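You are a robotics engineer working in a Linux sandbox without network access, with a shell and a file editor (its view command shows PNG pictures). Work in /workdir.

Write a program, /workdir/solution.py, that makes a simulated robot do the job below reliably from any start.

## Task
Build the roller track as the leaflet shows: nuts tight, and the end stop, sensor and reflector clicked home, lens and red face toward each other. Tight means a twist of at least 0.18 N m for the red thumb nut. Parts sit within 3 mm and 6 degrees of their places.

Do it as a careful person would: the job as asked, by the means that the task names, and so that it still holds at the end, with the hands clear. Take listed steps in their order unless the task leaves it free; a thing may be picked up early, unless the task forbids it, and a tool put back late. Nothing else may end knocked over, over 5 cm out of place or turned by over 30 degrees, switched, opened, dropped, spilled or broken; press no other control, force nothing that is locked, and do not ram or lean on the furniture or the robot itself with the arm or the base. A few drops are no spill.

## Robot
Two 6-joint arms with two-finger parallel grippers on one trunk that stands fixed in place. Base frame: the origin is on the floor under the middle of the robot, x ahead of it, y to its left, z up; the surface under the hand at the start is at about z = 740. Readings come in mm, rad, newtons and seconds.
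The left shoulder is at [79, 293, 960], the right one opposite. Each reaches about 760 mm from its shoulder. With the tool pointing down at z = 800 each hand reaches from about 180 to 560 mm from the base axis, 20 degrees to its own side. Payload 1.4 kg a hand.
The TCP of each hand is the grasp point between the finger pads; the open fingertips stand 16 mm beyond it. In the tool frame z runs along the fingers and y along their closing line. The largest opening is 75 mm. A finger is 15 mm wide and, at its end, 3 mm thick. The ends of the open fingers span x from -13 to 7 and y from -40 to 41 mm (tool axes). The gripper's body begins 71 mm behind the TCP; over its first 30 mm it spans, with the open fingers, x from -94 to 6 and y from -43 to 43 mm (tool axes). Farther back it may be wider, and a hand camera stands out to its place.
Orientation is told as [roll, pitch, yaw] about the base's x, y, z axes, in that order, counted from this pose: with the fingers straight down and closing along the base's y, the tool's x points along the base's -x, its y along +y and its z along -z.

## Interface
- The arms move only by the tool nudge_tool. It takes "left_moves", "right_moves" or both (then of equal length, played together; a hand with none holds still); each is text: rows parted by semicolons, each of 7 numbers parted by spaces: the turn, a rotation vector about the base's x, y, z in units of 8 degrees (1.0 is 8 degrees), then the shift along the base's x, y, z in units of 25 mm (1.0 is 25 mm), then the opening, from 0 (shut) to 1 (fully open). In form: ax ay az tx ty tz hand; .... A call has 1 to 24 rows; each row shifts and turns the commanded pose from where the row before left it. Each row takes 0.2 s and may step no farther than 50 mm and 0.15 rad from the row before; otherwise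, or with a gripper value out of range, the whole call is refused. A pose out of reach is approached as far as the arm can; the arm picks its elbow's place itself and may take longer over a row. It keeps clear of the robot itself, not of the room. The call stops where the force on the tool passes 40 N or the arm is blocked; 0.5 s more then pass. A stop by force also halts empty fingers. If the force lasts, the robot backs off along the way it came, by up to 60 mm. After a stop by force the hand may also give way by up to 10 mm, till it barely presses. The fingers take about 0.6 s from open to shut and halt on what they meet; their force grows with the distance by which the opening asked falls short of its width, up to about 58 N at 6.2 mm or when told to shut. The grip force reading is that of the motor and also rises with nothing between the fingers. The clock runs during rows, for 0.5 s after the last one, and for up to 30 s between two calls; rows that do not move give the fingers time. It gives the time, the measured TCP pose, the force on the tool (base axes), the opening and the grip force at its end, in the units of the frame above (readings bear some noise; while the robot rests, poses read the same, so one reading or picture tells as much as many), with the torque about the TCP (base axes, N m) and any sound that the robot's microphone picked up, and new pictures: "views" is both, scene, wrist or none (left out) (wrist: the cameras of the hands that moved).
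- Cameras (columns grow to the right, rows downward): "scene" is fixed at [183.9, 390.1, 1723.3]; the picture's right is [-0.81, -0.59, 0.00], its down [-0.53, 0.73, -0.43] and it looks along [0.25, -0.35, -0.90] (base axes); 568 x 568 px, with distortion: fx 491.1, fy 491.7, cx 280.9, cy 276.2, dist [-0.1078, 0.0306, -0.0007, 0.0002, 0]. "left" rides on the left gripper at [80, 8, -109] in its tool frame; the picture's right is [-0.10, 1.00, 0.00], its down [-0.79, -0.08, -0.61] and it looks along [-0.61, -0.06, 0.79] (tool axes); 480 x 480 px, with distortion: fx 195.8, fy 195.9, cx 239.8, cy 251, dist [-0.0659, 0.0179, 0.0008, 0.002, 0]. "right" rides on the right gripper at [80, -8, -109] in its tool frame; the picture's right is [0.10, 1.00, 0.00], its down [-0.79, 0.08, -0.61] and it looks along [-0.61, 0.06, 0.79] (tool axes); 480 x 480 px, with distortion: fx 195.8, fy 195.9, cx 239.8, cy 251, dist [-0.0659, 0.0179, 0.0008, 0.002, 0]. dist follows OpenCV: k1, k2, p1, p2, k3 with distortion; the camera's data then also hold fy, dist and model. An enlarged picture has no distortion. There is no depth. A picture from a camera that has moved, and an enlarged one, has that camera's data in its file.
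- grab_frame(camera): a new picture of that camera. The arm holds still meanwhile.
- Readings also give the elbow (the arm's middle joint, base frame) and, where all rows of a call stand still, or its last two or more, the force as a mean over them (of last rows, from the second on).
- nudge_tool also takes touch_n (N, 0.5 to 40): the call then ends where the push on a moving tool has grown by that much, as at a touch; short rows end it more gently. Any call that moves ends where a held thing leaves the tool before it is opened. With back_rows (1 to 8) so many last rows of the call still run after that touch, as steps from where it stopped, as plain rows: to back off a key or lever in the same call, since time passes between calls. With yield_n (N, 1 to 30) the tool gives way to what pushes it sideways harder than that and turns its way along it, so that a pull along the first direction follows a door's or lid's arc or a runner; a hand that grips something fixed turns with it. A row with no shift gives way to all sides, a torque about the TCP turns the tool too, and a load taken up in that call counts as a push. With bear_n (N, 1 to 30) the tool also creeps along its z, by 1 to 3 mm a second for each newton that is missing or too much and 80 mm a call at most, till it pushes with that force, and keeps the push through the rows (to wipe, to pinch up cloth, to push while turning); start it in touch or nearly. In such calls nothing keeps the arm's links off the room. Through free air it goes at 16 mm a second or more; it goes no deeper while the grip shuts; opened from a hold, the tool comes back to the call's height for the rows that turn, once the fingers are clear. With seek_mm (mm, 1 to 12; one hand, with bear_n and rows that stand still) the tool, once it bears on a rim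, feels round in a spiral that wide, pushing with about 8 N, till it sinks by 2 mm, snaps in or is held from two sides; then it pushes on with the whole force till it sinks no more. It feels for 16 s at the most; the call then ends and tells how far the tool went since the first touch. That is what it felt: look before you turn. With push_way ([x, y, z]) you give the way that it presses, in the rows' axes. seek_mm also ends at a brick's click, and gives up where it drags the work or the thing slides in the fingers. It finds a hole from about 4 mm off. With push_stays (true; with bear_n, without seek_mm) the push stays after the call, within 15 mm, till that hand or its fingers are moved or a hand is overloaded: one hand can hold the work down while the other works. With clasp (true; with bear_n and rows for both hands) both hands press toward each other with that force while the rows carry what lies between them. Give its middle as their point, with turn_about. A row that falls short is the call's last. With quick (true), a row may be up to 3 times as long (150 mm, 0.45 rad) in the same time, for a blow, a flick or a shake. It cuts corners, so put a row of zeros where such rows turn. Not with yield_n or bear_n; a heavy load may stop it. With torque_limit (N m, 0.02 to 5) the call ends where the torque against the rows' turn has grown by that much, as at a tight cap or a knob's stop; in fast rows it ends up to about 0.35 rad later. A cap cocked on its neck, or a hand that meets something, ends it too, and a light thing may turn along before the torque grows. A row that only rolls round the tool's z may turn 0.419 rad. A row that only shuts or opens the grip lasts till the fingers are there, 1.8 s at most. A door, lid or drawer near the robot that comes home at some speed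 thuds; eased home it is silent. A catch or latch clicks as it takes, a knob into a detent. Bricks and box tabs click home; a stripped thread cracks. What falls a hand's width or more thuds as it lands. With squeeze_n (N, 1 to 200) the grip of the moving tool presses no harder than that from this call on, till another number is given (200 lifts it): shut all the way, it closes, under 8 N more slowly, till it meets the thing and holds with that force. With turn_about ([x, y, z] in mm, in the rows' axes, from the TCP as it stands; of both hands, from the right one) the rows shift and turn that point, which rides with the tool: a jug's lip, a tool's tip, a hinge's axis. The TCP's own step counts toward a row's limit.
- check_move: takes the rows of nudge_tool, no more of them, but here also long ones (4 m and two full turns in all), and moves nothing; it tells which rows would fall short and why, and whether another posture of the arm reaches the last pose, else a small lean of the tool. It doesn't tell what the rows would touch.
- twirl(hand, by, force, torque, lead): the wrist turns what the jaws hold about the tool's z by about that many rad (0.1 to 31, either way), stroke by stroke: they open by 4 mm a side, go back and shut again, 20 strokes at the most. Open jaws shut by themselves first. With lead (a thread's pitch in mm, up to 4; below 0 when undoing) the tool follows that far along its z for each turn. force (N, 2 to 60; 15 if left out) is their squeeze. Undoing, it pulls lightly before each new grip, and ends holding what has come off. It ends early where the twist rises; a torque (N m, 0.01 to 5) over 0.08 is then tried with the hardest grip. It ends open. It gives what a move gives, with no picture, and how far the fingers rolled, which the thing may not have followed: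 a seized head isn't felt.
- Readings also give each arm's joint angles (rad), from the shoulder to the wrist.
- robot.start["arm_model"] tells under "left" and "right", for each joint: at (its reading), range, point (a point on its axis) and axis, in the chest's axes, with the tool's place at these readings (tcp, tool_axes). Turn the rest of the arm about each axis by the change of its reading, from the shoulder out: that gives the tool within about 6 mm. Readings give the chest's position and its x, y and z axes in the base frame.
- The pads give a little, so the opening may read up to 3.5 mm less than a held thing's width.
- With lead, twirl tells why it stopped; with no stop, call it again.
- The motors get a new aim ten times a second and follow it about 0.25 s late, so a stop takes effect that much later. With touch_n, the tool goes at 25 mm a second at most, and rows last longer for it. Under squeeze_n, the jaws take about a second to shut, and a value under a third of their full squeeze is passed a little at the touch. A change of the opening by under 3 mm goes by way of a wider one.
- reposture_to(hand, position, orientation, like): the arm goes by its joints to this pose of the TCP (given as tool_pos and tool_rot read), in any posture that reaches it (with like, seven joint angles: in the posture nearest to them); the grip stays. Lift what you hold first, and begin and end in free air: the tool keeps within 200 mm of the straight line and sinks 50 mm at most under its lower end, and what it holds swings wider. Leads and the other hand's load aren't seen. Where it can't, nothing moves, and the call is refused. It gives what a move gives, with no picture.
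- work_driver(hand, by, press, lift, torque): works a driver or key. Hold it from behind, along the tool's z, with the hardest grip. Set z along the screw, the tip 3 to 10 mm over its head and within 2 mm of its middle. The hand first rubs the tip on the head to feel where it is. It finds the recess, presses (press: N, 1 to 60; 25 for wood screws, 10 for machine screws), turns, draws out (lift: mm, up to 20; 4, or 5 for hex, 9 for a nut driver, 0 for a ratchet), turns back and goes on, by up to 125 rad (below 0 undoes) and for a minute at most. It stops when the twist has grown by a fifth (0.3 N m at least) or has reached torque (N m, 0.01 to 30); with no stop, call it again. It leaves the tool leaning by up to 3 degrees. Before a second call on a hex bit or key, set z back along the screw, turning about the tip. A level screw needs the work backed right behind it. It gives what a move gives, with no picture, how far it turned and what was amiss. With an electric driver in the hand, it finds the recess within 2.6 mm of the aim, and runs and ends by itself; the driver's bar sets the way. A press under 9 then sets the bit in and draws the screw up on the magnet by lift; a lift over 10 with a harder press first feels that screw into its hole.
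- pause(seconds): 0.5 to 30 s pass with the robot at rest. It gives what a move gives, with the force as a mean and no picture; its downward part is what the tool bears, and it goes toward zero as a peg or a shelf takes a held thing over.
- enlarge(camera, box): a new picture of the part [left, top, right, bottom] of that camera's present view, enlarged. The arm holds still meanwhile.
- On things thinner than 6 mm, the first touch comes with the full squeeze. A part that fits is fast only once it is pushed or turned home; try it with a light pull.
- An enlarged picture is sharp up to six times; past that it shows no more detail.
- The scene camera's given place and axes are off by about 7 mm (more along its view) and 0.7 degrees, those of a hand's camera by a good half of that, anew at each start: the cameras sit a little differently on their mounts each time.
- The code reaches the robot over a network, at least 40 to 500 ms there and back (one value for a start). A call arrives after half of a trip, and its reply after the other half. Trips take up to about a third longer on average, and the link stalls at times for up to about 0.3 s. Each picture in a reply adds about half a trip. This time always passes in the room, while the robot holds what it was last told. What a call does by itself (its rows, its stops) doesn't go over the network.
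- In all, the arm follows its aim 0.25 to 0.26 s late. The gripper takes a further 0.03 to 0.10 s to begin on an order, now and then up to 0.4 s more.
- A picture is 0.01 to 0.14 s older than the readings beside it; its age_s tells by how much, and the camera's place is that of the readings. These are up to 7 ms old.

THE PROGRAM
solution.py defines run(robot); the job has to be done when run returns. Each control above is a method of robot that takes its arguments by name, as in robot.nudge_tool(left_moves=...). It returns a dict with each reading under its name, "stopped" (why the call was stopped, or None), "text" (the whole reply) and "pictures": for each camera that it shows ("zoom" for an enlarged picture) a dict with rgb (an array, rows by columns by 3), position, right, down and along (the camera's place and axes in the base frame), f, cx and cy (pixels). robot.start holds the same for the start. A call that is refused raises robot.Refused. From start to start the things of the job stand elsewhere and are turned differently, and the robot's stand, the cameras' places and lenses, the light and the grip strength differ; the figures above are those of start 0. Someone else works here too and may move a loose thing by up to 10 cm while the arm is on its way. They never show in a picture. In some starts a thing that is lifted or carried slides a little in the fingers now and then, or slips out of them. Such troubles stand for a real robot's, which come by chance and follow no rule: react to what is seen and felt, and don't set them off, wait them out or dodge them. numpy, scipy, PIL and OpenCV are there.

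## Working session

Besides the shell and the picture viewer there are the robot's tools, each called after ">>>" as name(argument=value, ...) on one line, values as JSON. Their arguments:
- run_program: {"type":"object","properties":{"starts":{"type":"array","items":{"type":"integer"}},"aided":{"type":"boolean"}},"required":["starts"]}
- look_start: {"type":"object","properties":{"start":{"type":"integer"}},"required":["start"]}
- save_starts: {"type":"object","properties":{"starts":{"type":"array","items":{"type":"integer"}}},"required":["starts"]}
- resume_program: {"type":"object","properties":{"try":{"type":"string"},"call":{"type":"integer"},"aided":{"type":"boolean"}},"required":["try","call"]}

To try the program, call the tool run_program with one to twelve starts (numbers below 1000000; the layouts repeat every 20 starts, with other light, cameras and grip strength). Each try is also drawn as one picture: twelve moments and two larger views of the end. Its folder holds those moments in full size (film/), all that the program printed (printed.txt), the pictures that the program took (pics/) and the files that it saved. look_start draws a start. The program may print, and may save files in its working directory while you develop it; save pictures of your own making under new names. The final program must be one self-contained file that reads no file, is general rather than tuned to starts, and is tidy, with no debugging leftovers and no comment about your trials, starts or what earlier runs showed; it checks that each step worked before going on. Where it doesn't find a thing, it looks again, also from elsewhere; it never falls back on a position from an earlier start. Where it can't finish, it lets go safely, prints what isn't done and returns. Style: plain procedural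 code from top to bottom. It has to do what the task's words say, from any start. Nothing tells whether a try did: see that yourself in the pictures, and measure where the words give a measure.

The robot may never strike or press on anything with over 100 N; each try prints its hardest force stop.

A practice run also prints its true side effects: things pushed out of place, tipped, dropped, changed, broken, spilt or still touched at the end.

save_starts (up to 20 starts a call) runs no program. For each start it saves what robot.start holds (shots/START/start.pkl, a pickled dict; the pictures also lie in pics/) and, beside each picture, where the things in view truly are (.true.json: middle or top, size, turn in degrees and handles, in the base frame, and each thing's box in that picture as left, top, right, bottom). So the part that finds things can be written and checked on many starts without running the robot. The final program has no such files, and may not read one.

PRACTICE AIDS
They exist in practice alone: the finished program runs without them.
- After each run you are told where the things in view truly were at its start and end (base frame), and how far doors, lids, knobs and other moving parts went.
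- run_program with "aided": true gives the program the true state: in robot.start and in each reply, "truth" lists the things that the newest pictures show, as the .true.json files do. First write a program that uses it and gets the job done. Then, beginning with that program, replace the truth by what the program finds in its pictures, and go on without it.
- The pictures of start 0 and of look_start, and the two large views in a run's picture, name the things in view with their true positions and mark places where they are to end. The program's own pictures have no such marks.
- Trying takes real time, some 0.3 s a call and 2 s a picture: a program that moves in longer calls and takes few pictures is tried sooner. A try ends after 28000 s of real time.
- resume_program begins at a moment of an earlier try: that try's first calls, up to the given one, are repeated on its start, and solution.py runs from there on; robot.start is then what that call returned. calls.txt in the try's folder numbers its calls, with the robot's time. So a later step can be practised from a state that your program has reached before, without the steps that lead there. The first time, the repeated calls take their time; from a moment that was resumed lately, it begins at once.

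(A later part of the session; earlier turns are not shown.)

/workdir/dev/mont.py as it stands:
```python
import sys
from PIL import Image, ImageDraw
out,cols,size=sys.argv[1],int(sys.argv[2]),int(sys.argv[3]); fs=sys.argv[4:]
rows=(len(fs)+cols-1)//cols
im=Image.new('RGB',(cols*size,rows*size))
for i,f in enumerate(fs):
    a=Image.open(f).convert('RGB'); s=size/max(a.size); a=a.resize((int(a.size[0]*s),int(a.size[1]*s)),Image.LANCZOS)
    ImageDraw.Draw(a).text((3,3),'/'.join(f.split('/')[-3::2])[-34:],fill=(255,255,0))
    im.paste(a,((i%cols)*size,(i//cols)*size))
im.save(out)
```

```bash
cd /workdir && cat lg.sh && for s in 0 3 5 16; do echo == $s; grep -E "CHECKPOINT|TROUBLE" runs/029_start$s/log.txt | cut -c1-120; done
```

```text
#!/bin/bash
# lg.sh RUN [from] [to]
awk -v a=${2:-0} -v b=${3:-99999} '!($1+0>0) || ($1>=a && $1<=b)' /workdir/runs/$1*/log.txt | grep -v -e '  arrive' -e '  fit' -e candidate -e ' held .* \[' -e '^  *[~^]' | sed "s/np.float64//g; s/, 'final.*}/}/; s/'//g" | cut -c1-${W:-200}
== 0
  21   31.5 CHECKPOINT surveyed resume at 19
  46   72.8 CHECKPOINT plate resume at 44
  63  106.5 CHECKPOINT rail 1 held resume at 62
  84  136.2 CHECKPOINT rail 1 fitted resume at 83
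 102  169.0 TROUBLE the rail 2 has slipped out
 103  170.6 TROUBLE the arm did not get there: stopped in row 1 (left hand): the held thing left the tool; the commanded
 125  210.4 CHECKPOINT rail 2 held resume at 124
 149  243.8 CHECKPOINT rail 2 fitted resume at 148
 165  274.6 CHECKPOINT steel 2 held resume at 164
 179  294.4 TROUBLE the steel 2 has not stayed in its place
 196  326.9 CHECKPOINT steel 2 held resume at 195
 206  342.4 CHECKPOINT steel 2 fitted resume at 205
 220  371.8 CHECKPOINT steel 1 held resume at 219
 234  392.7 TROUBLE the steel 1 has not stayed in its place
 251  425.8 CHECKPOINT steel 1 held resume at 250
 275  456.5 CHECKPOINT steel 1 fitted resume at 274
 291  488.4 CHECKPOINT steel 3 held resume at 290
 304  506.4 CHECKPOINT steel 3 fitted resume at 303
 319  536.0 CHECKPOINT steel 4 held resume at 318
 338  561.6 CHECKPOINT steel 4 fitted resume at 337
 356  595.8 CHECKPOINT steel 5 held resume at 355
 372  617.0 TROUBLE the steel 5 does not go home
 376  622.8 CHECKPOINT steel 5 held resume at 375
 411  669.4 TROUBLE the steel 5 has not stayed in its place
 430  698.4 CHECKPOINT steel 5 held resume at 429
 441  713.1 CHECKPOINT steel 5 fitted resume at 440
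 456  741.8 CHECKPOINT orange 1 held resume at 455
 471  760.5 CHECKPOINT orange 1 fitted resume at 470
 486  791.0 CHECKPOINT orange 2 held resume at 485
 504  816.1 TROUBLE the orange 2 has not stayed in its place
 519  846.4 CHECKPOINT orange 2 held resume at 518
 529  860.5 CHECKPOINT orange 2 fitted resume at 528
 544  891.9 CHECKPOINT strip 1 held resume at 543
 655 1031.6 TROUBLE the strip 1 does not go in
 659 1036.4 CHECKPOINT strip 1 held resume at 658
 669 1050.3 TROUBLE the arm did not get there: stopped in row 5 (right hand): the force on the tool passed its limit at 
 673 1055.2 CHECKPOINT strip 1 held resume at 672
 694 1081.5 TROUBLE the strip 1 does not go home
 698 1087.4 CHECKPOINT strip 1 held resume at 697
 711 1104.1 CHECKPOINT strip 1 fitted resume at 710
 736 1155.7 CHECKPOINT strip 2 held resume at 735
 752 1177.3 CHECKPOINT strip 2 fitted resume at 751
 764 1205.0 CHECKPOINT nut 1 held resume at 763
 854 1333.8 TROUBLE the nut 1 has not stayed in its place
 874 1374.4 TROUBLE the nut 1 had moved
 890 1403.0 CHECKPOINT nut 1 held resume at 889
1064 1630.9 TROUBLE the nut 1 has not stayed in its place
1094 1715.5 TROUBLE the fingers missed the nut 1
1113 1744.6 CHECKPOINT nut 1 held resume at 1112
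1135 1775.4 TROUBLE the nut 1 has not stayed in its place
1148 1797.0 CHECKPOINT nut 1 held resume at 1147
1207 1878.7 TROUBLE the nut 1 has not stayed in its place
== 3
  21   29.0 CHECKPOINT surveyed resume at 19
  68  103.8 CHECKPOINT plate resume at 66
  93  151.4 TROUBLE the rail 1 had moved
 109  177.9 CHECKPOINT rail 1 held resume at 108
 126  198.9 CHECKPOINT rail 1 fitted resume at 125
 163  265.3 CHECKPOINT rail 2 held resume at 162
 175  281.0 CHECKPOINT rail 2 fitted resume at 174
 193  311.1 CHECKPOINT steel 2 held resume at 192
 203  324.0 CHECKPOINT steel 2 fitted resume at 202
 221  352.9 CHECKPOINT steel 4 held resume at 220
 237  371.5 CHECKPOINT steel 4 fitted resume at 236
 251  395.8 CHECKPOINT steel 3 held resume at 250
 262  409.7 CHECKPOINT steel 3 fitted resume at 261
 275  432.7 CHECKPOINT steel 5 held resume at 274
 291  450.9 CHECKPOINT steel 5 fitted resume at 290
 304  474.7 CHECKPOINT steel 1 held resume at 303
 314  487.0 CHECKPOINT steel 1 fitted resume at 313
 328  512.3 CHECKPOINT orange 1 held resume at 327
 343  528.1 TROUBLE the orange 1 does not go home
 347  533.0 CHECKPOINT orange 1 held resume at 346
 364  552.9 TROUBLE the orange 1 has not stayed in its place
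 382  586.1 CHECKPOINT orange 1 held resume at 381
 396  602.5 CHECKPOINT orange 1 fitted resume at 395
 409  632.6 CHECKPOINT orange 2 held resume at 408
 426  653.6 CHECKPOINT orange 2 fitted resume at 425
 498  788.5 CHECKPOINT strip 1 held resume at 497
 613  915.9 TROUBLE the strip 1 does not go home
 617  920.9 CHECKPOINT strip 1 held resume at 616
 730 1041.0 TROUBLE the strip 1 does not go home
 734 1046.5 CHECKPOINT strip 1 held resume at 733
 859 1183.1 TROUBLE the strip 1 does not go in
 863 1187.5 CHECKPOINT strip 1 held resume at 862
 971 1302.9 TROUBLE the strip 1 does not go in
 975 1307.2 CHECKPOINT strip 1 held resume at 974
1097 1442.7 TROUBLE the strip 1 does not go in
1101 1447.1 CHECKPOINT strip 1 held resume at 1100
1176 1531.8 TROUBLE the strip 1 does not go in
== 5
  21   25.2 CHECKPOINT surveyed resume at 19
  43   55.1 CHECKPOINT plate resume at 41
  59   85.0 CHECKPOINT rail 1 held resume at 58
  72   99.8 CHECKPOINT rail 1 fitted resume at 71
  86  126.5 CHECKPOINT rail 2 held resume at 85
 100  142.6 CHECKPOINT rail 2 fitted resume at 99
 112  164.5 CHECKPOINT steel 2 held resume at 111
 129  182.4 CHECKPOINT steel 2 fitted resume at 128
 144  206.9 CHECKPOINT steel 1 held resume at 143
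 156  219.4 CHECKPOINT steel 1 fitted resume at 155
 170  242.7 CHECKPOINT steel 3 held resume at 169
 180  253.3 CHECKPOINT steel 3 fitted resume at 179
 191  273.3 CHECKPOINT steel 4 held resume at 190
 202  285.2 CHECKPOINT steel 4 fitted resume at 201
 219  311.7 CHECKPOINT steel 5 held resume at 218
 232  325.2 CHECKPOINT steel 5 fitted resume at 231
 246  349.3 CHECKPOINT orange 1 held resume at 245
 257  360.6 CHECKPOINT orange 1 fitted resume at 256
 273  388.9 CHECKPOINT orange 2 held resume at 272
 289  405.0 CHECKPOINT orange 2 fitted resume at 288
 306  437.7 CHECKPOINT strip 2 held resume at 305
 345  474.9 TROUBLE the strip 2 does not go home
 349  480.2 CHECKPOINT strip 2 held resume at 348
 474  595.3 TROUBLE the strip 2 does not go in
 478  599.5 CHECKPOINT strip 2 held resume at 477
 554  671.2 CHECKPOINT strip 2 fitted resume at 553
 590  728.8 CHECKPOINT strip 1 held resume at 589
 602  741.7 CHECKPOINT strip 1 fitted resume at 601
 621  775.2 CHECKPOINT nut 1 held resume at 620
 632  787.0 CHECKPOINT nut 1 on resume at 631
 697  908.8 CHECKPOINT nut 1 fitted resume at 696
 703  920.5 TROUBLE the nut 3 had moved
 713  935.2 CHECKPOINT nut 3 held resume at 712
 739  961.4 CHECKPOINT nut 3 on resume at 738
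 813 1096.8 TROUBLE the arm did not get there: stopped in row 4 (left hand): the held thing left the tool; the commanded
 824 1115.3 TROUBLE the arm did not get there: stopped in row 4 (left hand): the held thing left the tool; the commanded
 836 1135.4 TROUBLE the arm did not get there: stopped in row 4 (left hand): the held thing left the tool; the commanded
 849 1155.8 CHECKPOINT nut 3 fitted resume at 848
 860 1174.6 CHECKPOINT nut 2 held resume at 859
 913 1227.1 CHECKPOINT nut 2 on resume at 912
 980 1367.0 CHECKPOINT nut 2 fitted resume at 979
 994 1390.0 CHECKPOINT nut 4 held resume at 993
1004 1401.1 CHECKPOINT nut 4 on resume at 1003
1073 1532.0 TROUBLE the arm did not get there: stopped in row 4 (right hand): the held thing left the tool; the commande
1085 1552.1 TROUBLE the arm did not get there: stopped in row 4 (right hand): the held thing left the tool; the commande
1098 1574.7 CHECKPOINT nut 4 fitted resume at 1097
1109 1592.4 CHECKPOINT stop held resume at 1108
1123 1602.7 TROUBLE the stop does not click
1127 1607.2 CHECKPOINT stop held resume at 1126
1144 1621.2 TROUBLE the stop does not click
1148 1625.7 CHECKPOINT stop held resume at 1147
1165 1639.1 TROUBLE the stop does not click
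1169 1643.8 CHECKPOINT stop held resume at 1168
1183 1653.9 TROUBLE the stop does not click
1187 1658.4 CHECKPOINT stop held resume at 1186
1202 1669.7 TROUBLE the stop does not click
1206 1674.2 CHECKPOINT stop held resume at 1205
1222 1687.3 TROUBLE the stop does not click
== 16
  21   24.8 CHECKPOINT surveyed resume at 19
  46   60.2 CHECKPOINT plate resume at 44
  61   89.9 CHECKPOINT rail 1 held resume at 60
  75  104.6 CHECKPOINT rail 1 fitted resume at 74
 106  153.4 CHECKPOINT rail 2 held resume at 105
 119  168.5 CHECKPOINT rail 2 fitted resume at 118
 133  192.4 CHECKPOINT steel 2 held resume at 132
 143  201.8 TROUBLE the steel 2 does not go home
 147  206.2 CHECKPOINT steel 2 held resume at 146
 161  218.3 TROUBLE the steel 2 does not go home
 165  223.1 CHECKPOINT steel 2 held resume at 164
 177  234.4 TROUBLE the steel 2 does not go home
 181  239.3 CHECKPOINT steel 2 held resume at 180
 191  249.9 TROUBLE the steel 2 does not go home
 195  254.9 CHECKPOINT steel 2 held resume at 194
 255  319.9 TROUBLE the steel 2 does not go home
 259  324.8 CHECKPOINT steel 2 held resume at 258
 298  366.1 CHECKPOINT steel 2 fitted resume at 297
 315  392.1 CHECKPOINT steel 1 held resume at 314
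 327  404.7 CHECKPOINT steel 1 fitted resume at 326
 343  428.8 CHECKPOINT steel 3 held resume at 342
 353  439.3 CHECKPOINT steel 3 fitted resume at 352
 364  458.5 CHECKPOINT steel 4 held resume at 363
 375  469.8 CHECKPOINT steel 4 fitted resume at 374
 386  489.4 CHECKPOINT steel 5 held resume at 385
 400  503.2 CHECKPOINT steel 5 fitted resume at 399
 414  526.5 CHECKPOINT orange 1 held resume at 413
 427  539.6 CHECKPOINT orange 1 fitted resume at 426
 440  564.3 CHECKPOINT orange 2 held resume at 439
 452  577.3 TROUBLE the orange 2 has not stayed in its place
 470  601.5 CHECKPOINT orange 2 held resume at 469
 482  614.6 CHECKPOINT orange 2 fitted resume at 481
 543  709.6 CHECKPOINT strip 1 held resume at 542
 554  720.9 TROUBLE the strip 1 does not go home
 558  725.6 CHECKPOINT strip 1 held resume at 557
 647  806.1 TROUBLE the strip 1 does not go in
 651  810.2 CHECKPOINT strip 1 held resume at 650
 723  879.8 TROUBLE the strip 1 does not go in
 727  883.8 CHECKPOINT strip 1 held resume at 726
 747  903.7 TROUBLE the strip 1 does not go home
 751  908.4 CHECKPOINT strip 1 held resume at 750
 869 1015.6 TROUBLE the strip 1 does not go in
 873 1019.5 CHECKPOINT strip 1 held resume at 872
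 968 1108.4 TROUBLE the strip 1 does not go in
```

```bash
cd /workdir && cat src/g_survey.py
```

```text
# ---------------------------------------------------------------- finding things

MAP_X, MAP_Y, MAP_CELL = np.arange(240, 1000, 2.5), np.arange(-760, 760, 2.5), 2.5
SURVEY = ((372, 270, 1075, 0, 20, 0), (400, 190, 980, -40, 5, -25), (450, 170, 920, -5, 30, -50), (350, 180, 930, -25, 30, 25),
          (480, 290, 960, -25, 0, -70), (460, 380, 980, -10, 25, 30), (380, 440, 990, 5, 15, -15))


# For each kind: the colours and the height of its top, that top's size, and the turns to try.
KINDS = {'plate': ((GREY,), 12, (339, 215), (0, 180)),
         'holder': ((WOOD,), 6, (190, 70), (0, 180)),
         'cradle': ((WOOD, ORANGE, GREY), 20, (256, 124), (0,)),
         'rail': ((BLUE,), 22, (280, 18), (0,)),
         'strip': ((YELLOW,), 8, (280, 17), (0,)),
         'nut': ((RED,), 10, (24, 24), (0,)),
         'steel': ((GREY,), 9, (104, 16), (0,)),
         'orange': ((ORANGE,), 9, (104, 18), (0,)),
         'stop': ((BLACK,), 50, (50, 10), (0,)),
         'reflector': ((BLACK, RED), 66, (23, 12), (0, 180)),
         'sensor': ((YELLOW,), 66, (22, 22), (0, 30, 60))}
ROLLERS = ('steel', 'orange')
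MODELS = {'plate': plate_model(), 'holder': holder_model(), 'cradle': cradle_model(), 'rail': rail_model(),
          'strip': strip_model(), 'nut': nut_model(), 'sensor': sensor_model(), 'stop': stop_model(),
          'reflector': reflector_model(), 'steel': roller_model(GREY), 'orange': roller_model(ORANGE)}
LOOSE = ('rail 1', 'rail 2', 'strip 1', 'strip 2', 'sensor', 'nut 1', 'nut 2', 'nut 3', 'nut 4')


def kind_of(name):
    return name.split()[0]


def riders(name):
    return [thing for thing in things() if frames[thing]['parent'] == name]


def unhidden(view):
    """A mask of the pixels that no arm hides."""
    if 'unhidden' not in view:
        grid = np.stack(np.meshgrid(*(np.arange(2, size, 5) for size in view['size'])), -1)
        hidden = cast_rays(rays(view, grid).reshape(-1, 3), view['bodies'])[3].reshape(grid.shape[:2]) >= 0
        view['unhidden'] = cv2.resize(1 - cv2.dilate(hidden.astype(np.uint8), np.ones((3, 3))), tuple(view['size'].tolist()))
    return view['unhidden']


def unexplained(view, colours):
    """A mask of the pixels that show neither an arm nor a known thing of these colours."""
    mask = unhidden(view).copy()
    for thing in things():
        pixels = pixels_of(view, thing, frames[thing]['model']['points'][::3])
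        sought = frames[thing]['parent'] in ('cradle', 'holder') and not frames[frames[thing]['parent']]['model']
        if len(pixels) and frames[thing]['model']['colours'] & set(colours) and not sought:
            outline = cv2.convexHull(np.round(pixels).astype(np.int32))
            cv2.fillConvexPoly(mask, outline, 0)
            cv2.polylines(mask, [outline], True, 0, 5)
    return mask.astype(np.float32)


def top_view(views, colours, height):
    """A map of how much the views agree to see these colours at a height above the table."""
    cells = np.stack([*np.meshgrid(MAP_X[::4], MAP_Y[::4], indexing='ij'), np.zeros((len(MAP_X) // 4, len(MAP_Y) // 4))], -1)
    cells += (1.5 * MAP_CELL, 1.5 * MAP_CELL, where('table')[2, 3] + height)
    total, weights = 0, 0
    for view in views:
        camera = where(view['frame'])
        seen = apply(inverse(camera), cells)
        pixels = project(view, seen)
        usable = inside(view, pixels, 2) & (seen[..., 2] > 0.4 * np.linalg.norm(seen, axis=2))
        sharpness = ((camera[2, 3] - cells[..., 2]) / (seen ** 2).sum(2) * 300) ** 2
        weight = cv2.erode(usable.astype(np.uint8), np.ones((3, 3))) * np.minimum(sharpness, 0.6)
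        weight, pixels = (cv2.resize(a.astype(np.float32), None, fx=4, fy=4) for a in (weight, pixels))
        weight = weight * lookup(unexplained(view, colours), pixels)
        total = total + weight * lookup(view['maps'][list(colours)].max(0), pixels)
        weights = weights + weight
    return total / (weights + 0.02)


def map_cells(T, length, width):
    """The cells of the map within a rectangle round the pose T."""
    x, y = MAP_X[:, None] - T[0, 3], MAP_Y[None] - T[1, 3]
    return (np.abs(x * T[0, 0] + y * T[1, 0]) < length / 2) & (np.abs(x * T[0, 1] + y * T[1, 1]) < width / 2)


def best_rectangle(image, length, width, rim):
    """The score and pose of the rectangle that is fullest inside and emptiest round its rim."""
    best = 0.0, np.eye(4)
    half = int(np.hypot(length / 2 + rim, width / 2 + rim) / MAP_CELL) + 1
    x, y = MAP_CELL * np.mgrid[-half:half + 1, -half:half + 1]
    for yaw in np.arange(0, 180, 3 if length > 5 * width else 6 if length > width else 180):
        c, s = rot_z(yaw)[:2, 0]
        outside = np.maximum(np.abs(x * c + y * s) - length / 2, np.abs(y * c - x * s) - width / 2)
        core, ring = ramp(outside, 1.5, -1.5), (outside > 2) & (outside < rim)
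        score = cv2.filter2D(image, -1, (core / core.sum() - ring / ring.sum()).astype(np.float32), borderType=cv2.BORDER_CONSTANT)
        i, j = np.unravel_index(score.argmax(), score.shape)
        if score[i, j] > best[0]:
            best = score[i, j], shift(MAP_X[i], MAP_Y[j]) @ rot_z(yaw)
    return best


def best_views(views, name, count):
    """Those views that show a thing largest."""
    points, sizes = frames[name]['model']['points'][::5], []
    for view in views:
        pixels = pixels_of(view, name, points)
        pixels = pixels[inside(view, pixels)]
        shown = lookup(unhidden(view), pixels[None]).sum() / len(points) if len(pixels) else 0
        eye = where(view['frame'])[:3, 3] - where(name)[:3, 3]
        sizes.append(shown * eye[2] / (eye @ eye))
    return [views[k] for k in np.argsort(sizes)[::-1][:count] if sizes[k] > max(sizes) / count]


def agreement(views, names):
    """How much of the things' outlines their best views confirm."""
    fits = [try_fit(view, name) for name in names for view in best_views(views, name, 3)]
    return sum(fit['share'] * fit['count'] for fit in fits) / (5 + sum(fit['count'] for fit in fits))


def lay(name, pose):
    """Enters a thing as lying on the table, roughly at this pose."""
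    put(name, 'table', pose, LYING, MODELS[kind_of(name)])
    if name == 'plate':
        doubt(name, (15, 15, 0, 0, 0, 0.06))
    if name == 'sensor':
        doubt(name, (0, 0, 3, 0, 0, 0.2))
    if name == 'holder' and 'stop' not in frames:
        put('stop', name, shift(65, 0, 6) @ rot_z(90), (0.5, 0.5, 0.3, 0.02, 0.02, 0.02), MODELS['stop'])
        put('reflector', name, shift(-70, 0, 6) @ rot_z(-90), (0.5, 0.5, 0.3, 0.02, 0.02, 0.04), MODELS['reflector'])


def find(name, views, near=None):
    """Looks for a thing on the table, anywhere or near a place, and measures it in the views."""
    colours, height, (length, width), turns = KINDS[kind_of(name)]
    if name in frames:
        frames[name]['model'] = None
    image = top_view(views, colours, height)
    if near is not None:
        image *= map_cells(near, length + 260, length + 260)
    note('map', name, image)
    for _ in range(3):
        score, pose = best_rectangle(image, length, width, 8 + width / 6)
        if score < 0.15:
            break
        pose, scores = shift(0, 0, height * (kind_of(name) in ROLLERS)) @ pose, []
        for turn in turns:
            lay(name, pose @ rot_z(turn))
            scores.append(agreement(views, [name] + riders(name)))
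        note('candidate', name, score, pose, scores)
        if max(scores) > 0.5:
            lay(name, pose @ rot_z(turns[np.argmax(scores)]))
            for thing in [name] + riders(name):
                for view in best_views(views, thing, 14 if thing == 'plate' else 6):
                    measure(view, thing, view['frame'])
            return True
        frames[name]['model'] = None
        image *= ~map_cells(pose, length, width + 10)
    return False


def find_rollers(views):
    """Tells the rollers in the cradle by their colour."""
    orange = top_view(views, (ORANGE,), 22)
    poses = [shift(x, 0, 20.3) @ rot_z(90) for x in CRADLE_NOTCHES]
    order = np.argsort([-orange[map_cells(where('cradle') @ pose, 80, 10)].mean() for pose in poses])
    names = ['orange 1', 'orange 2'] + [f'steel {k}' for k in range(1, 6)]
    for name, notch in zip(names, order):
        put(name, 'cradle', poses[notch], (0.6, 2, 0.2, 0.003, 0.001, 0.01), MODELS[kind_of(name)])
    for name in names:
        for view in best_views(views, name, 2):
            measure(view, name, view['frame'])


def find_table(views):
    green = cv2.morphologyEx((top_view(views, (GREEN,), 0) > 0.6).astype(np.uint8), cv2.MORPH_OPEN, np.ones((7, 7)))
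    outline = max(cv2.findContours(green, cv2.RETR_EXTERNAL, cv2.CHAIN_APPROX_SIMPLE)[0], key=cv2.contourArea)
    frames['table']['model'] = table_model(cv2.boxPoints(cv2.minAreaRect(outline))[:, ::-1] * MAP_CELL + (MAP_X[0], MAP_Y[0]))


def survey(hands=HANDS, aside=0):
    """Views of the whole table."""
    views = []
    for x, y, z, heading, pitch, roll in SURVEY:
        follow({hand: route(hand, tool_pose((x - aside, (y + aside) * SIDE[hand], z), heading * SIDE[hand], pitch + aside / 3,
                                            roll * SIDE[hand])) for hand in hands})
        views += [snap(hand) for hand in hands]
    return views


def find_everything():
    for aside in (0, 30):
        views = survey(HANDS, aside)
        for view in views[:4]:
            measure_fingers(view)
        if 'plate' in things() or find('plate', views):
            find_table(views)
            for name in ('holder', 'cradle') + LOOSE:
                if name not in things() and find(name, views) and name == 'cradle':
                    find_rollers(views)
        missing = [name for name in ('plate', 'holder', 'cradle') + LOOSE if name not in things()]
        if not missing:
            return
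    raise Trouble('not found: ' + ', '.join(missing))
```

```bash
cd /workdir && W=220 ./lg.sh 029_start3 426 620 | grep -v "stops so far" | head -120
```

```text
 426  653.6 FITTED orange 2 True [[-1.41, -0.57, -0.73], [0.84, -0.55, -0.22]]
 426  653.6 CHECKPOINT orange 2 fitted resume at 425
 426  653.6 take right nut 1 {pitch: 0, width: 25.4, opening: 37.4, loose: 37.4} [551.58, -214.07, 738.43] 0.02
 432  670.5 miss nut 1 [-0.25, 0.05, 0.72, 0.0, -0.0, -0.0]
 433  671.8 width nut 1 23.9
 435  673.9 park nut 1 [370.0, -280.0, 738.44] 180.0
 440  687.0 landed nut 1 [-2.16, -0.31, -0.38, 0.0, 0.0, -0.0]
 444  691.8 drag right strip 1 [625.1, -277.65, 738.4] [-0.99, -0.1, -0.0] 40 19.999999999999993 0.01
 449  702.0 touch strip 1 [0.19, -0.04, 1.21, 0.0, -0.01, 0.0] [-2.2, -0.3, 2.5]
 453  707.9 dragged strip 1 39.056359612241415 [586.78, -282.59, 738.28] 97.61356851462583
 453  707.9 take right nut 4 {pitch: 15, width: 25.4, opening: 37.4, loose: 37.4} [558.4, -423.03, 738.36] 0.01
 462  725.0 miss nut 4 [-0.89, -0.01, 0.63, 0.0, 0.0, -0.01]
 463  726.4 width nut 4 24.2
 465  728.5 park nut 4 [510.0, -480.0, 738.36] 0.0
 469  736.1 landed nut 4 [-2.64, 0.91, 0.03, 0.0, 0.01, -0.0]
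 473  741.0 drag right strip 1 [586.84, -282.73, 738.15] [-0.99, -0.13, -0.0] 20 10.999999999999993 0.0
 479  753.6 touch strip 1 [-1.13, 0.13, -0.22, 0.0, 0.01, 0.0] [-1.0, 1.5, 2.5]
 483  758.5 dragged strip 1 21.087994412507204 [563.36, -285.47, 738.15] 101.34805325593888
 483  758.5 take right strip 1 {pitch: 30, width: 16, opening: 28, loose: 28} [563.36, -285.47, 738.15] 0.2
 492  775.5 miss strip 1 [0.56, -2.48, 0.35, 0.01, -0.01, -0.01]
 493  776.8 width strip 1 15.0
 498  788.5 CHECKPOINT strip 1 held resume at 497
 503  793.9 line strip 1 28.0 [[-1.67, 2.42, -10.81], [-1.8, -0.36, -3.34]]
 507  797.9 line strip 1 28.0 [[-0.89, 2.13, 3.44], [-0.89, 2.58, 2.65]]
 509  799.6 line strip 1 28.0 [[-1.1, 1.16, 0.85], [-1.1, 0.55, 0.2]]
 510  799.6 line strip 1 28.0 [[-1.12, 1.21, 0.98], [-1.12, 0.53, 0.44]]
 512  802.9 pressed strip 1 [[1.53, -0.34, 20.16], [1.45, -2.23, 26.3]] (0, 0)
 516  807.3 line strip 1 28.0 [[-2.11, -0.63, -2.05], [-2.12, -0.32, -0.48]]
 520  811.3 line strip 1 28.0 [[-1.82, -0.94, -2.37], [-1.82, -0.32, -0.84]]
 524  815.2 line strip 1 28.0 [[-1.15, -0.93, -2.75], [-1.16, -0.73, -1.3]]
 528  819.2 line strip 1 28.0 [[-0.25, -1.92, -3.79], [-0.26, -1.95, -1.96]]
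 530  821.4 pressed strip 1 [[0.5, -4.18, 22.39], [0.49, -3.5, 24.87]] (0, 0)
 536  828.1 line strip 1 28.0 [[-0.94, 1.51, -5.19], [-0.95, 0.32, -5.64]]
 540  832.0 line strip 1 28.0 [[-1.84, 2.28, 3.05], [-1.86, 2.14, -0.17]]
 544  836.2 line strip 1 28.0 [[-0.97, 2.06, 11.56], [-1.25, 3.43, -0.11]]
 547  839.3 line strip 1 28.0 [[-0.37, -0.81, 1.68], [-0.38, -1.47, -0.5]]
 549  842.1 pressed strip 1 [[-5.52, 0.01, 29.52], [-5.57, 1.37, 24.86]] (-1.3, 0)
 555  848.5 line strip 1 28.0 [[-3.42, 1.47, -4.42], [-3.47, -0.44, -0.24]]
 558  851.5 line strip 1 28.0 [[-0.08, 0.34, 0.45], [-0.08, 0.47, -0.4]]
 560  854.2 pressed strip 1 [[2.48, 6.7, 21.14], [2.4, 3.83, 26.82]] (1.3, 0)
 563  857.2 line strip 1 28.0 [[-0.59, -0.52, -2.28], [-0.59, -0.83, -1.07]]
 565  859.5 pressed strip 1 [[-1.13, 1.51, 24.38], [-1.13, 1.66, 25.68]] (0, -1.3)
 570  865.1 line strip 1 28.0 [[-0.41, -3.7, -0.07], [-0.42, -1.72, 0.35]]
 574  869.0 line strip 1 28.0 [[0.12, 2.68, 0.37], [0.12, 0.95, 0.24]]
 578  873.0 line strip 1 28.0 [[-2.38, 0.8, 3.34], [-2.41, 1.75, -0.44]]
 582  877.3 line strip 1 28.0 [[-0.89, -4.23, 2.88], [-0.91, -2.35, 0.09]]
 584  880.0 pressed strip 1 [[0.63, 1.44, 23.44], [0.61, -1.03, 24.94]] (0, 1.3)
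 587  883.1 line strip 1 28.0 [[-1.03, -0.83, 2.63], [-1.07, -0.46, -1.66]]
 589  885.9 pressed strip 1 [[-3.93, 1.22, 22.12], [-3.95, 0.81, 19.04]] (-2.6, 0)
 593  890.5 line strip 1 28.0 [[-0.62, -0.42, -3.56], [-0.67, -1.49, 1.33]]
 597  894.5 line strip 1 28.0 [[-1.0, -0.91, -2.3], [-1.03, -0.87, 1.61]]
 599  897.1 pressed strip 1 [[1.4, 0.33, 23.62], [1.38, -0.12, 26.36]] (2.6, 0)
 604  902.9 line strip 1 28.0 [[-0.99, -0.17, -0.32], [-0.99, -0.04, -0.52]]
 606  905.8 pressed strip 1 [[-4.62, -0.04, 20.13], [-4.64, -0.46, 16.87]] (-4, 0)
 609  910.2 home strip 1 3 [[-4.54, 0.34, 20.35], [-4.6, -0.44, 14.83]]
 611  913.0 home strip 1 6 [[-4.61, 0.32, 20.26], [-4.67, -0.43, 14.93]]
 613  915.9 home strip 1 10 [[-4.65, 0.44, 20.4], [-4.71, -0.39, 15.03]]
 613  915.9 TROUBLE the strip 1 does not go home
 617  920.9 CHECKPOINT strip 1 held resume at 616
  File "solution.py", line 2212, in dev_run
    main(robot)
  File "solution.py", line 2221, in main
    build()
  File "solution.py", line 2129, in build
    persist(fit_part, name, places)
  File "solution.py", line 2119, in persist
    return step(*arguments)
  File "solution.py", line 2063, in fit_part
    enter(hand, place)
  File "solution.py", line 1953, in enter
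    raise Trouble(fthe {name} does not go in)
<run_path>.Trouble: the strip 1 does not go in
```

```bash
cd /workdir && awk '$1>=492 && $1<=531' runs/029_start3/log.txt | grep -v "stops so far" | cut -c1-220
```

```text
 492  775.5   arrive r free move [ 2.  1. -0.] off [-2.43 -0.44 -0.38] dq [ 1 -1  4  6  3  0] F [2.3 0.9 3.2]
 492  775.5 miss strip 1 [0.56, -2.48, 0.35, 0.01, -0.01, -0.01]
 493  776.8 width strip 1 15.0
 494  778.9   arrive r free move [ 0.  0. 25.] off [ 0.43  0.2  -1.92] dq [ 0  8 -8  2  0  0] F [-0.2 -1.4 -2.8]
 495  778.9   fit strip 1 ov251 share 1.00 sup 0.80 n 60 surprise 3.5 slack 0
 495  778.9 held strip 1 [-37.82  -0.22  40.12] [-179.7   29.8    0.3]
 497  788.5   arrive r free move [-59. 260.  69.] off [2.38 3.64 3.12] dq [  4   2 -13  -5   3   3] F [1.5 0.1 1.3]
 498  788.5   fit plate ov252 share 0.93 sup 0.59 n 91 surprise 3.1 slack 0
 498  788.5   fit rail 1 ov252 share 0.90 sup 0.76 n 41 surprise 0.3 slack 0
 498  788.5   fit rail 2 ov252 share 0.55 sup 0.42 n 49 surprise 9.8 slack 0
 498  788.5   fit strip 1 ov252 share 1.00 sup 0.86 n 60 surprise 1.4 slack 0
 498  788.5 held strip 1 [-38.2   -0.27  39.4 ] [-179.7   29.5    0.3]
 498  788.5 CHECKPOINT strip 1 held resume at 497
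 499  790.6   arrive r free move [ -0.  -2. -20.] off [-0.29  2.   -0.25] dq [ 2  3 -5 -1 -3  3] F [0.  1.1 1.7]
 500  791.7   arrive r free move [ 0. -2. -0.] off [-0.42 -0.3  -1.92] dq [-1  2  5 -4 -3 -1] F [-5.8 -2.7  1.1]
 501  792.8   arrive r free move [1. 0. 2.] off [-0.51 -0.51 -2.05] dq [ 0 -1  9 -6  1  0] F [ 9.7  6.5 -1.3]
 502  793.9   arrive r free move [0. 0. 2.] off [-0.22 -0.43 -1.91] dq [ 0  5 -4  3  0 -1] F [ 0.9  0.8 -2.4]
 503  793.9   fit plate ov253 share 0.95 sup 0.80 n 104 surprise 2.9 slack 4
 503  793.9   fit rail 1 ov253 share 0.93 sup 0.91 n 44 surprise 14.4 slack 0
 503  793.9   fit rail 2 ov253 share 0.41 sup 0.46 n 34 surprise 10.0 slack 0
 503  793.9   fit strip 1 ov253 share 0.98 sup 0.95 n 50 surprise 0.9 slack 0
 503  793.9 held strip 1 [-38.4   -0.32  39.2 ] [-179.5   29.3    0.3]
 503  793.9 line strip 1 28.0 [[-1.67, 2.42, -10.81], [-1.8, -0.36, -3.34]]
 504  795.7   arrive r free move [-0. -2.  6.] off [ 0.1  -0.75  1.89] dq [  0 -10  12  -8   5   8] F [ 9.9  6.4 -1.2]
 505  796.8   arrive r free move [-0.  1.  0.] off [-3.76 -3.33  0.02] dq [-2  0 -3 25 -3 -3] F [ 3.1  1.4 -1. ]
 506  797.9   arrive r free move [ 4.  3. -2.] off [1.94 0.48 2.43] dq [  0  -7   5 -10   4  -1] F [0.8 0.2 0.2]
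 507  797.9   fit plate ov254 share 0.96 sup 0.79 n 95 surprise 0.6 slack 0
 507  797.9   fit rail 1 ov254 share 1.00 sup 1.00 n 28 surprise 11.3 slack 0
 507  797.9   fit rail 2 ov254 share 0.35 sup 0.42 n 31 surprise 10.3 slack 0
 507  797.9   fit strip 1 ov254 share 1.00 sup 0.92 n 53 surprise 0.5 slack 0
 507  797.9 held strip 1 [-38.57  -0.35  38.96] [-179.4   29.2    0.3]
 507  797.9 line strip 1 28.0 [[-0.89, 2.13, 3.44], [-0.89, 2.58, 2.65]]
 508  799.6   arrive r free move [-2.  0. -4.] off [ 0.26 -0.12  1.26] dq [ 0 -3  0  1  2  2] F [-1.9 -0.3  1.3]
 509  799.6   fit plate ov255 share 0.93 sup 0.81 n 98 surprise 1.9 slack 0
 509  799.6   fit rail 1 ov255 share 1.00 sup 1.00 n 29 surprise 7.5 slack 0
 509  799.6   fit rail 2 ov255 share 0.47 sup 0.45 n 32 surprise 15.0 slack 0
 509  799.6   fit strip 1 ov255 share 1.00 sup 0.93 n 47 surprise 0.2 slack 0
 509  799.6 held strip 1 [-38.64  -0.38  38.89] [-179.4   29.1    0.3]
 509  799.6 line strip 1 28.0 [[-1.1, 1.16, 0.85], [-1.1, 0.55, 0.2]]
 510  799.6   fit plate ov256 share 0.96 sup 0.84 n 96 surprise 2.8 slack 0
 510  799.6   fit rail 1 ov256 share 1.00 sup 1.00 n 28 surprise 3.7 slack 0
 510  799.6   fit rail 2 ov256 share 0.57 sup 0.38 n 46 surprise 2.8 slack 4
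 510  799.6   fit strip 1 ov256 share 1.00 sup 0.95 n 47 surprise 0.2 slack 0
 510  799.6 held strip 1 [-38.7   -0.41  38.79] [-179.3   29.1    0.3]
 510  799.6 line strip 1 28.0 [[-1.12, 1.21, 0.98], [-1.12, 0.53, 0.44]]
 511  802.9   arrive r push move [ -1.  -0. -11.] off [-1.19 -2.27  5.3 ] dq [ -1 -16   8  10   6   1] F [ 0.1 -0.6  1.7]
 512  802.9   fit plate ov257 share 0.92 sup 0.79 n 122 surprise 2.6 slack 4
 512  802.9   fit rail 1 ov257 share 0.72 sup 0.68 n 46 surprise 7.8 slack 0
 512  802.9   fit rail 2 ov257 share 0.61 sup 0.33 n 41 surprise 5.4 slack 4
 512  802.9   fit strip 1 ov257 share 1.00 sup 0.84 n 54 surprise 0.5 slack 0
 512  802.9 held strip 1 [-38.79  -0.45  38.59] [-179.2   29.1    0.3]
 512  802.9 pressed strip 1 [[1.53, -0.34, 20.16], [1.45, -2.23, 26.3]] (0, 0)
 513  805.1   arrive r free move [0. 0. 4.] off [-0.8  -0.47 -2.05] dq [ 0 -1  9 -6  0  1] F [ 0.9  0.5 -1.7]
 514  806.2   arrive r free move [2. 3. 1.] off [2.61 1.84 5.87] dq [  0   2 -24  14  -1   0] F [ 2.7  1.2 -1.9]
 515  807.3   arrive r free move [-3. -2. -4.] off [ 0.54  0.51 -0.71] dq [ 0  0  4 -7 -1 -1] F [ 5.3  2.8 -1. ]
 516  807.3   fit plate ov258 share 0.94 sup 0.63 n 99 surprise 1.2 slack 0
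 516  807.3   fit rail 1 ov258 share 1.00 sup 1.00 n 44 surprise 7.9 slack 0
 516  807.3   fit rail 2 ov258 share 0.75 sup 0.31 n 40 surprise 1.2 slack 0
 516  807.3   fit strip 1 ov258 share 1.00 sup 0.93 n 50 surprise 0.2 slack 0
 516  807.3 held strip 1 [-38.86  -0.47  38.5 ] [-179.2   29.     0.3]
 516  807.3 line strip 1 28.0 [[-2.11, -0.63, -2.05], [-2.12, -0.32, -0.48]]
 517  809.0   arrive r free move [ 0. -0. -0.] off [ 0.26 -0.46 -0.74] dq [ 0 -1  5 -4  3  0] F [ 0.4  0.9 -0.9]
 518  810.2   arrive r free move [-0.  0.  0.] off [0.17 0.28 0.11] dq [ 0  0  0 -1 -1  0] F [ 5.2  2.3 -0.6]
 519  811.3   arrive r free move [-0. -0. -0.] off [-0.12 -0.11  0.15] dq [ 0  2 -5  5  0 -1] F [-1.1 -1.1 -2. ]
 520  811.3   fit plate ov259 share 0.96 sup 0.87 n 102 surprise 2.0 slack 0
 520  811.3   fit rail 1 ov259 share 1.00 sup 1.00 n 43 surprise 7.4 slack 0
 520  811.3   fit rail 2 ov259 share 0.67 sup 0.30 n 45 surprise 0.3 slack 0
 520  811.3   fit strip 1 ov259 share 1.00 sup 0.87 n 51 surprise 0.2 slack 0
 520  811.3 held strip 1 [-38.92  -0.49  38.41] [-179.2   29.     0.3]
 520  811.3 line strip 1 28.0 [[-1.82, -0.94, -2.37], [-1.82, -0.32, -0.84]]
 521  812.9   arrive r free move [ 0. -0. -0.] off [ 0.35 -0.36 -0.25] dq [ 0 -1  3 -3  3  4] F [-1.  -0.6 -1.8]
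 522  814.1   arrive r free move [-0.  1.  0.] off [-0.02  0.53  0.39] dq [ 0 -1  1 -2 -3 -1] F [ 2.2  1.3 -0.5]
 523  815.2   arrive r free move [ 0. -0. -0.] off [-0.94 -0.45 -0.25] dq [ 0  0  0  5 -1 -2] F [-1.7 -2.1 -1.3]
 524  815.2   fit plate ov260 share 0.99 sup 0.71 n 107 surprise 0.7 slack 0
 524  815.2   fit rail 1 ov260 share 0.98 sup 0.97 n 43 surprise 8.2 slack 0
 524  815.2   fit rail 2 ov260 share 0.57 sup 0.30 n 47 surprise 1.2 slack 0
 524  815.2   fit strip 1 ov260 share 1.00 sup 0.88 n 48 surprise 0.2 slack 0
 524  815.2 held strip 1 [-38.95  -0.5   38.36] [-179.2   29.     0.3]
 524  815.2 line strip 1 28.0 [[-1.15, -0.93, -2.75], [-1.16, -0.73, -1.3]]
 525  816.9   arrive r free move [1. 0. 0.] off [ 0.51  0.25 -0.11] dq [ 0 -3  7 -9  1  2] F [5.4 2.9 0.3]
 526  818.0   arrive r free move [-1. -0. -0.] off [-1.64 -1.06 -0.38] dq [ 0  1 -3 11  0 -1] F [ 4.5  2.7 -0.9]
 527  819.2   arrive r free move [2. 1. 0.] off [-1.2  -1.02 -0.27] dq [0 0 0 7 1 1] F [-0.9 -1.  -0.6]
 528  819.2   fit plate ov261 share 0.96 sup 0.84 n 117 surprise 1.2 slack 0
 528  819.2   fit rail 1 ov261 share 0.93 sup 0.92 n 43 surprise 8.1 slack 0
 528  819.2   fit rail 2 ov261 share 0.74 sup 0.34 n 42 surprise 1.2 slack 0
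 528  819.2   fit strip 1 ov261 share 0.96 sup 0.89 n 53 surprise 0.2 slack 0
 528  819.2 held strip 1 [-39.02  -0.51  38.31] [-179.2   28.9    0.3]
 528  819.2 line strip 1 28.0 [[-0.25, -1.92, -3.79], [-0.26, -1.95, -1.96]]
 529  821.4   arrive r push move [ 2.  1. -8.] off [-3.14 -2.03  5.38] dq [  2  -5 -17  38   6  -1] F [-6.5 -2.9  3.8]
 530  821.4   fit plate ov262 share 0.94 sup 0.70 n 121 surprise 2.2 slack 0
 530  821.4   fit rail 1 ov262 share 1.00 sup 1.00 n 69 surprise 12.2 slack 0
 530  821.4   fit rail 2 ov262 share 0.71 sup 0.35 n 42 surprise 1.3 slack 0
 530  821.4   fit strip 1 ov262 share 1.00 sup 0.93 n 53 surprise 0.1 slack 0
 530  821.4 held strip 1 [-39.06  -0.51  38.33] [-179.2   28.9    0.3]
 530  821.4 pressed strip 1 [[0.5, -4.18, 22.39], [0.49, -3.5, 24.87]] (0, 0)
 531  823.5   arrive r free move [0. 0. 5.] off [-1.31 -1.37  1.85] dq [ -1   3 -14  22   0   1] F [ 5.1  3.3 -1.2]
```

```bash
cd /workdir && python dev/mont.py tmp/m1.png 2 720 runs/029_start3/ov/0252.jpg runs/029_start3/ov/0255.jpg runs/029_start3/ov/0257.jpg runs/029_start3/ov/0262.jpg
```

```text
(no output)
```

View /workdir/tmp/m1.png

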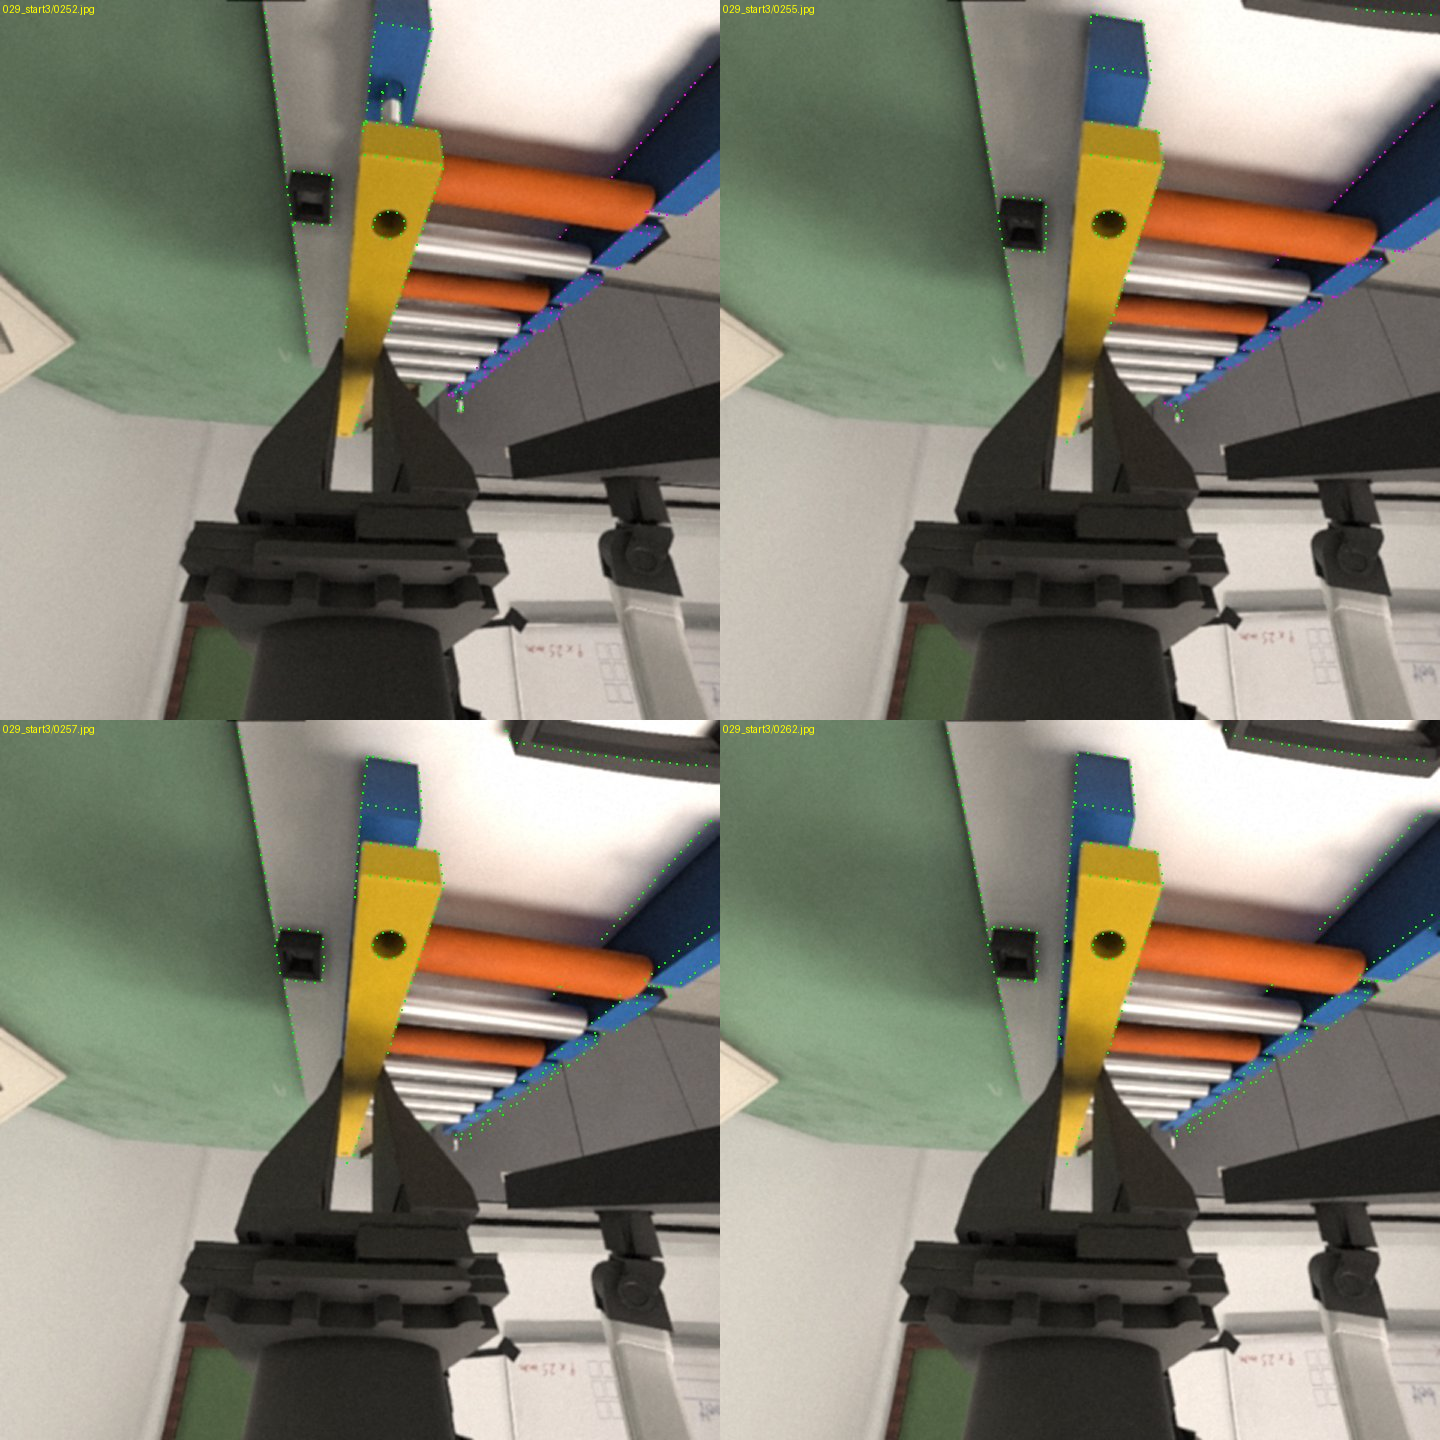

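```bash
cd /workdir && ls shots/ shots/3 shots/3/pics 2>/dev/null | head -40; python - <<'E'
import json,glob
f=sorted(glob.glob('/workdir/shots/3/**/*.true.json',recursive=True))[0]
print(f); print(open(f).read()[:2500])
E
ls runs/029_start3 runs/029_start3/pics | head -30; ls dev
```

```text
shots/:
0
1
10
11
12
13
14
15
16
17
18
19
2
3
4
5
6
7
8
9

shots/3:
pics
start.pkl

shots/3/pics:
000_left.json
000_left.png
000_left.true.json
000_right.json
000_right.png
000_right.true.json
000_scene.json
000_scene.png
000_scene.true.json
/workdir/shots/3/pics/000_left.true.json
{"time_s": 0.0, "things": [{"name": "notched rail", "centre": [620.0, 411.0, 757.0], "size": [280.0, 16.0, 34.0], "yaw": -80.0, "tilt": 0, "foot_top_z": [740.0, 774.0], "box": [199, 302, 240, 325]}, {"name": "guide strip", "centre": [614.0, -284.0, 746.0], "size": [280.0, 16.0, 12.0], "yaw": -85.0, "tilt": 0, "foot_top_z": [740.0, 752.0], "box": [-10, 322, 11, 331]}, {"name": "notched rail", "centre": [732.0, 413.0, 757.0], "size": [280.0, 16.0, 34.0], "yaw": -91.0, "tilt": 0, "foot_top_z": [740.0, 774.0], "box": [199, 331, 245, 342]}, {"name": "guide strip", "centre": [689.0, -302.0, 746.0], "size": [280.0, 16.0, 12.0], "yaw": -84.0, "tilt": 0, "foot_top_z": [740.0, 752.0], "box": [-11, 335, 25, 346]}, {"name": "steel roller", "centre": [470.0, 443.0, 760.0], "size": [18.0, 18.0, 134.0], "yaw": -101.0, "tilt": 90, "foot_top_z": [750.0, 771.0]}, {"name": "steel roller", "centre": [483.0, 514.0, 760.0], "size": [18.0, 18.0, 134.0], "yaw": -101.0, "tilt": 90, "foot_top_z": [750.0, 771.0], "box": [213, 257, 221, 302]}, {"name": "steel roller", "centre": [444.0, 302.0, 760.0], "size": [18.0, 18.0, 134.0], "yaw": -101.0, "tilt": 90, "foot_top_z": [750.0, 771.0], "box": [107, 252, 130, 297]}, {"name": "steel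 roller", "centre": [463.0, 408.0, 760.0], "size": [18.0, 18.0, 134.0], "yaw": -101.0, "tilt": 90, "foot_top_z": [750.0, 771.0], "box": [160, 255, 167, 267]}, {"name": "orange roller", "centre": [450.0, 337.0, 760.0], "size": [18.0, 18.0, 134.0], "yaw": -101.0, "tilt": 90, "foot_top_z": [750.0, 771.0], "box": [125, 253, 143, 292]}, {"name": "steel roller", "centre": [457.0, 373.0, 760.0], "size": [18.0, 18.0, 134.0], "yaw": -101.0, "tilt": 90, "foot_top_z": [750.0, 771.0], "box": [142, 254, 155, 281]}, {"name": "orange roller", "centre": [477.0, 478.0, 760.0], "size": [18.0, 18.0, 134.0], "yaw": -101.0, "tilt": 90, "foot_top_z": [750.0, 771.0], "box": [200, 256, 205, 301]}, {"name": "red thumb nut", "centre": [405.0, -258.0, 747.0], "size": [26.0, 26.0, 15.0], "yaw": 15.0, "tilt": 0, "foot_top_z": [740.0, 755.0]}, {"name": "red thumb nut", "centre": [417.0, -99.0, 747.0], "size": [26.0, 26.0, 15.0], "yaw": -89.0, "tilt": 0, "foot_top_z": [740.0, 755.0]}, {"name": "red thumb nut", "centre": [549.0, -430.0, 747.0], "size": [26.0, 26.0, 15.0], "yaw": 40.0, "tilt": 0, "foot_top_z": [740.0, 755.0]}, {"name": "red thumb nut", "centre": [543.0, -221.0, 747.0], "size": [26.0, 26.0, 15.0], "yaw": -170.0, "tilt": 0, "foot_top_z": [740.0, 755.0]}, {"name": "end stop", "
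runs/029_start3:
arrive.pkl
calls.txt
ck
film
film.png
fits.pkl
log.txt
ov
pics
printed.txt
rec.pkl
solution.py

runs/029_start3/pics:
000_left.json
000_left.png
000_right.json
000_right.png
000_scene.json
000_scene.png
002_left.json
002_left.png
003_right.json
003_right.png
006_left.json
006_left.png
007_right.json
007_right.png
009_left.json
ba.py
cal3.py
e1.py
e2.py
e3.py
e4.py
e5.py
e6.py
e7.py
ed.py
kin0.py
m1.py
m2.py
mont.py
parts.py
pl.py
plot.py
r1.py
r2.py
r3.py
r4.py
r5.py
r6.py
rp.py
s1.py
s2.py
s3.py
s4.py
t1.py
t10.py
t11.py
t12.py
t13.py
t14.py
t15.py
t16.py
t17.py
t2.py
t20.py
t21.py
t22.py
t23.py
t24.py
t25.py
t26.py
t27.py
t28.py
t3.py
t30.py
t31.py
t32.py
t33.py
t4.py
t40.py
t41.py
t42.py
t43.py
t44.py
t45.py
t5.py
t50.py
t51.py
t52.py
t6.py
t7.py
t8.py
t9.py
undef.py
vl.py
x0.py
x1.py
xx.py
```

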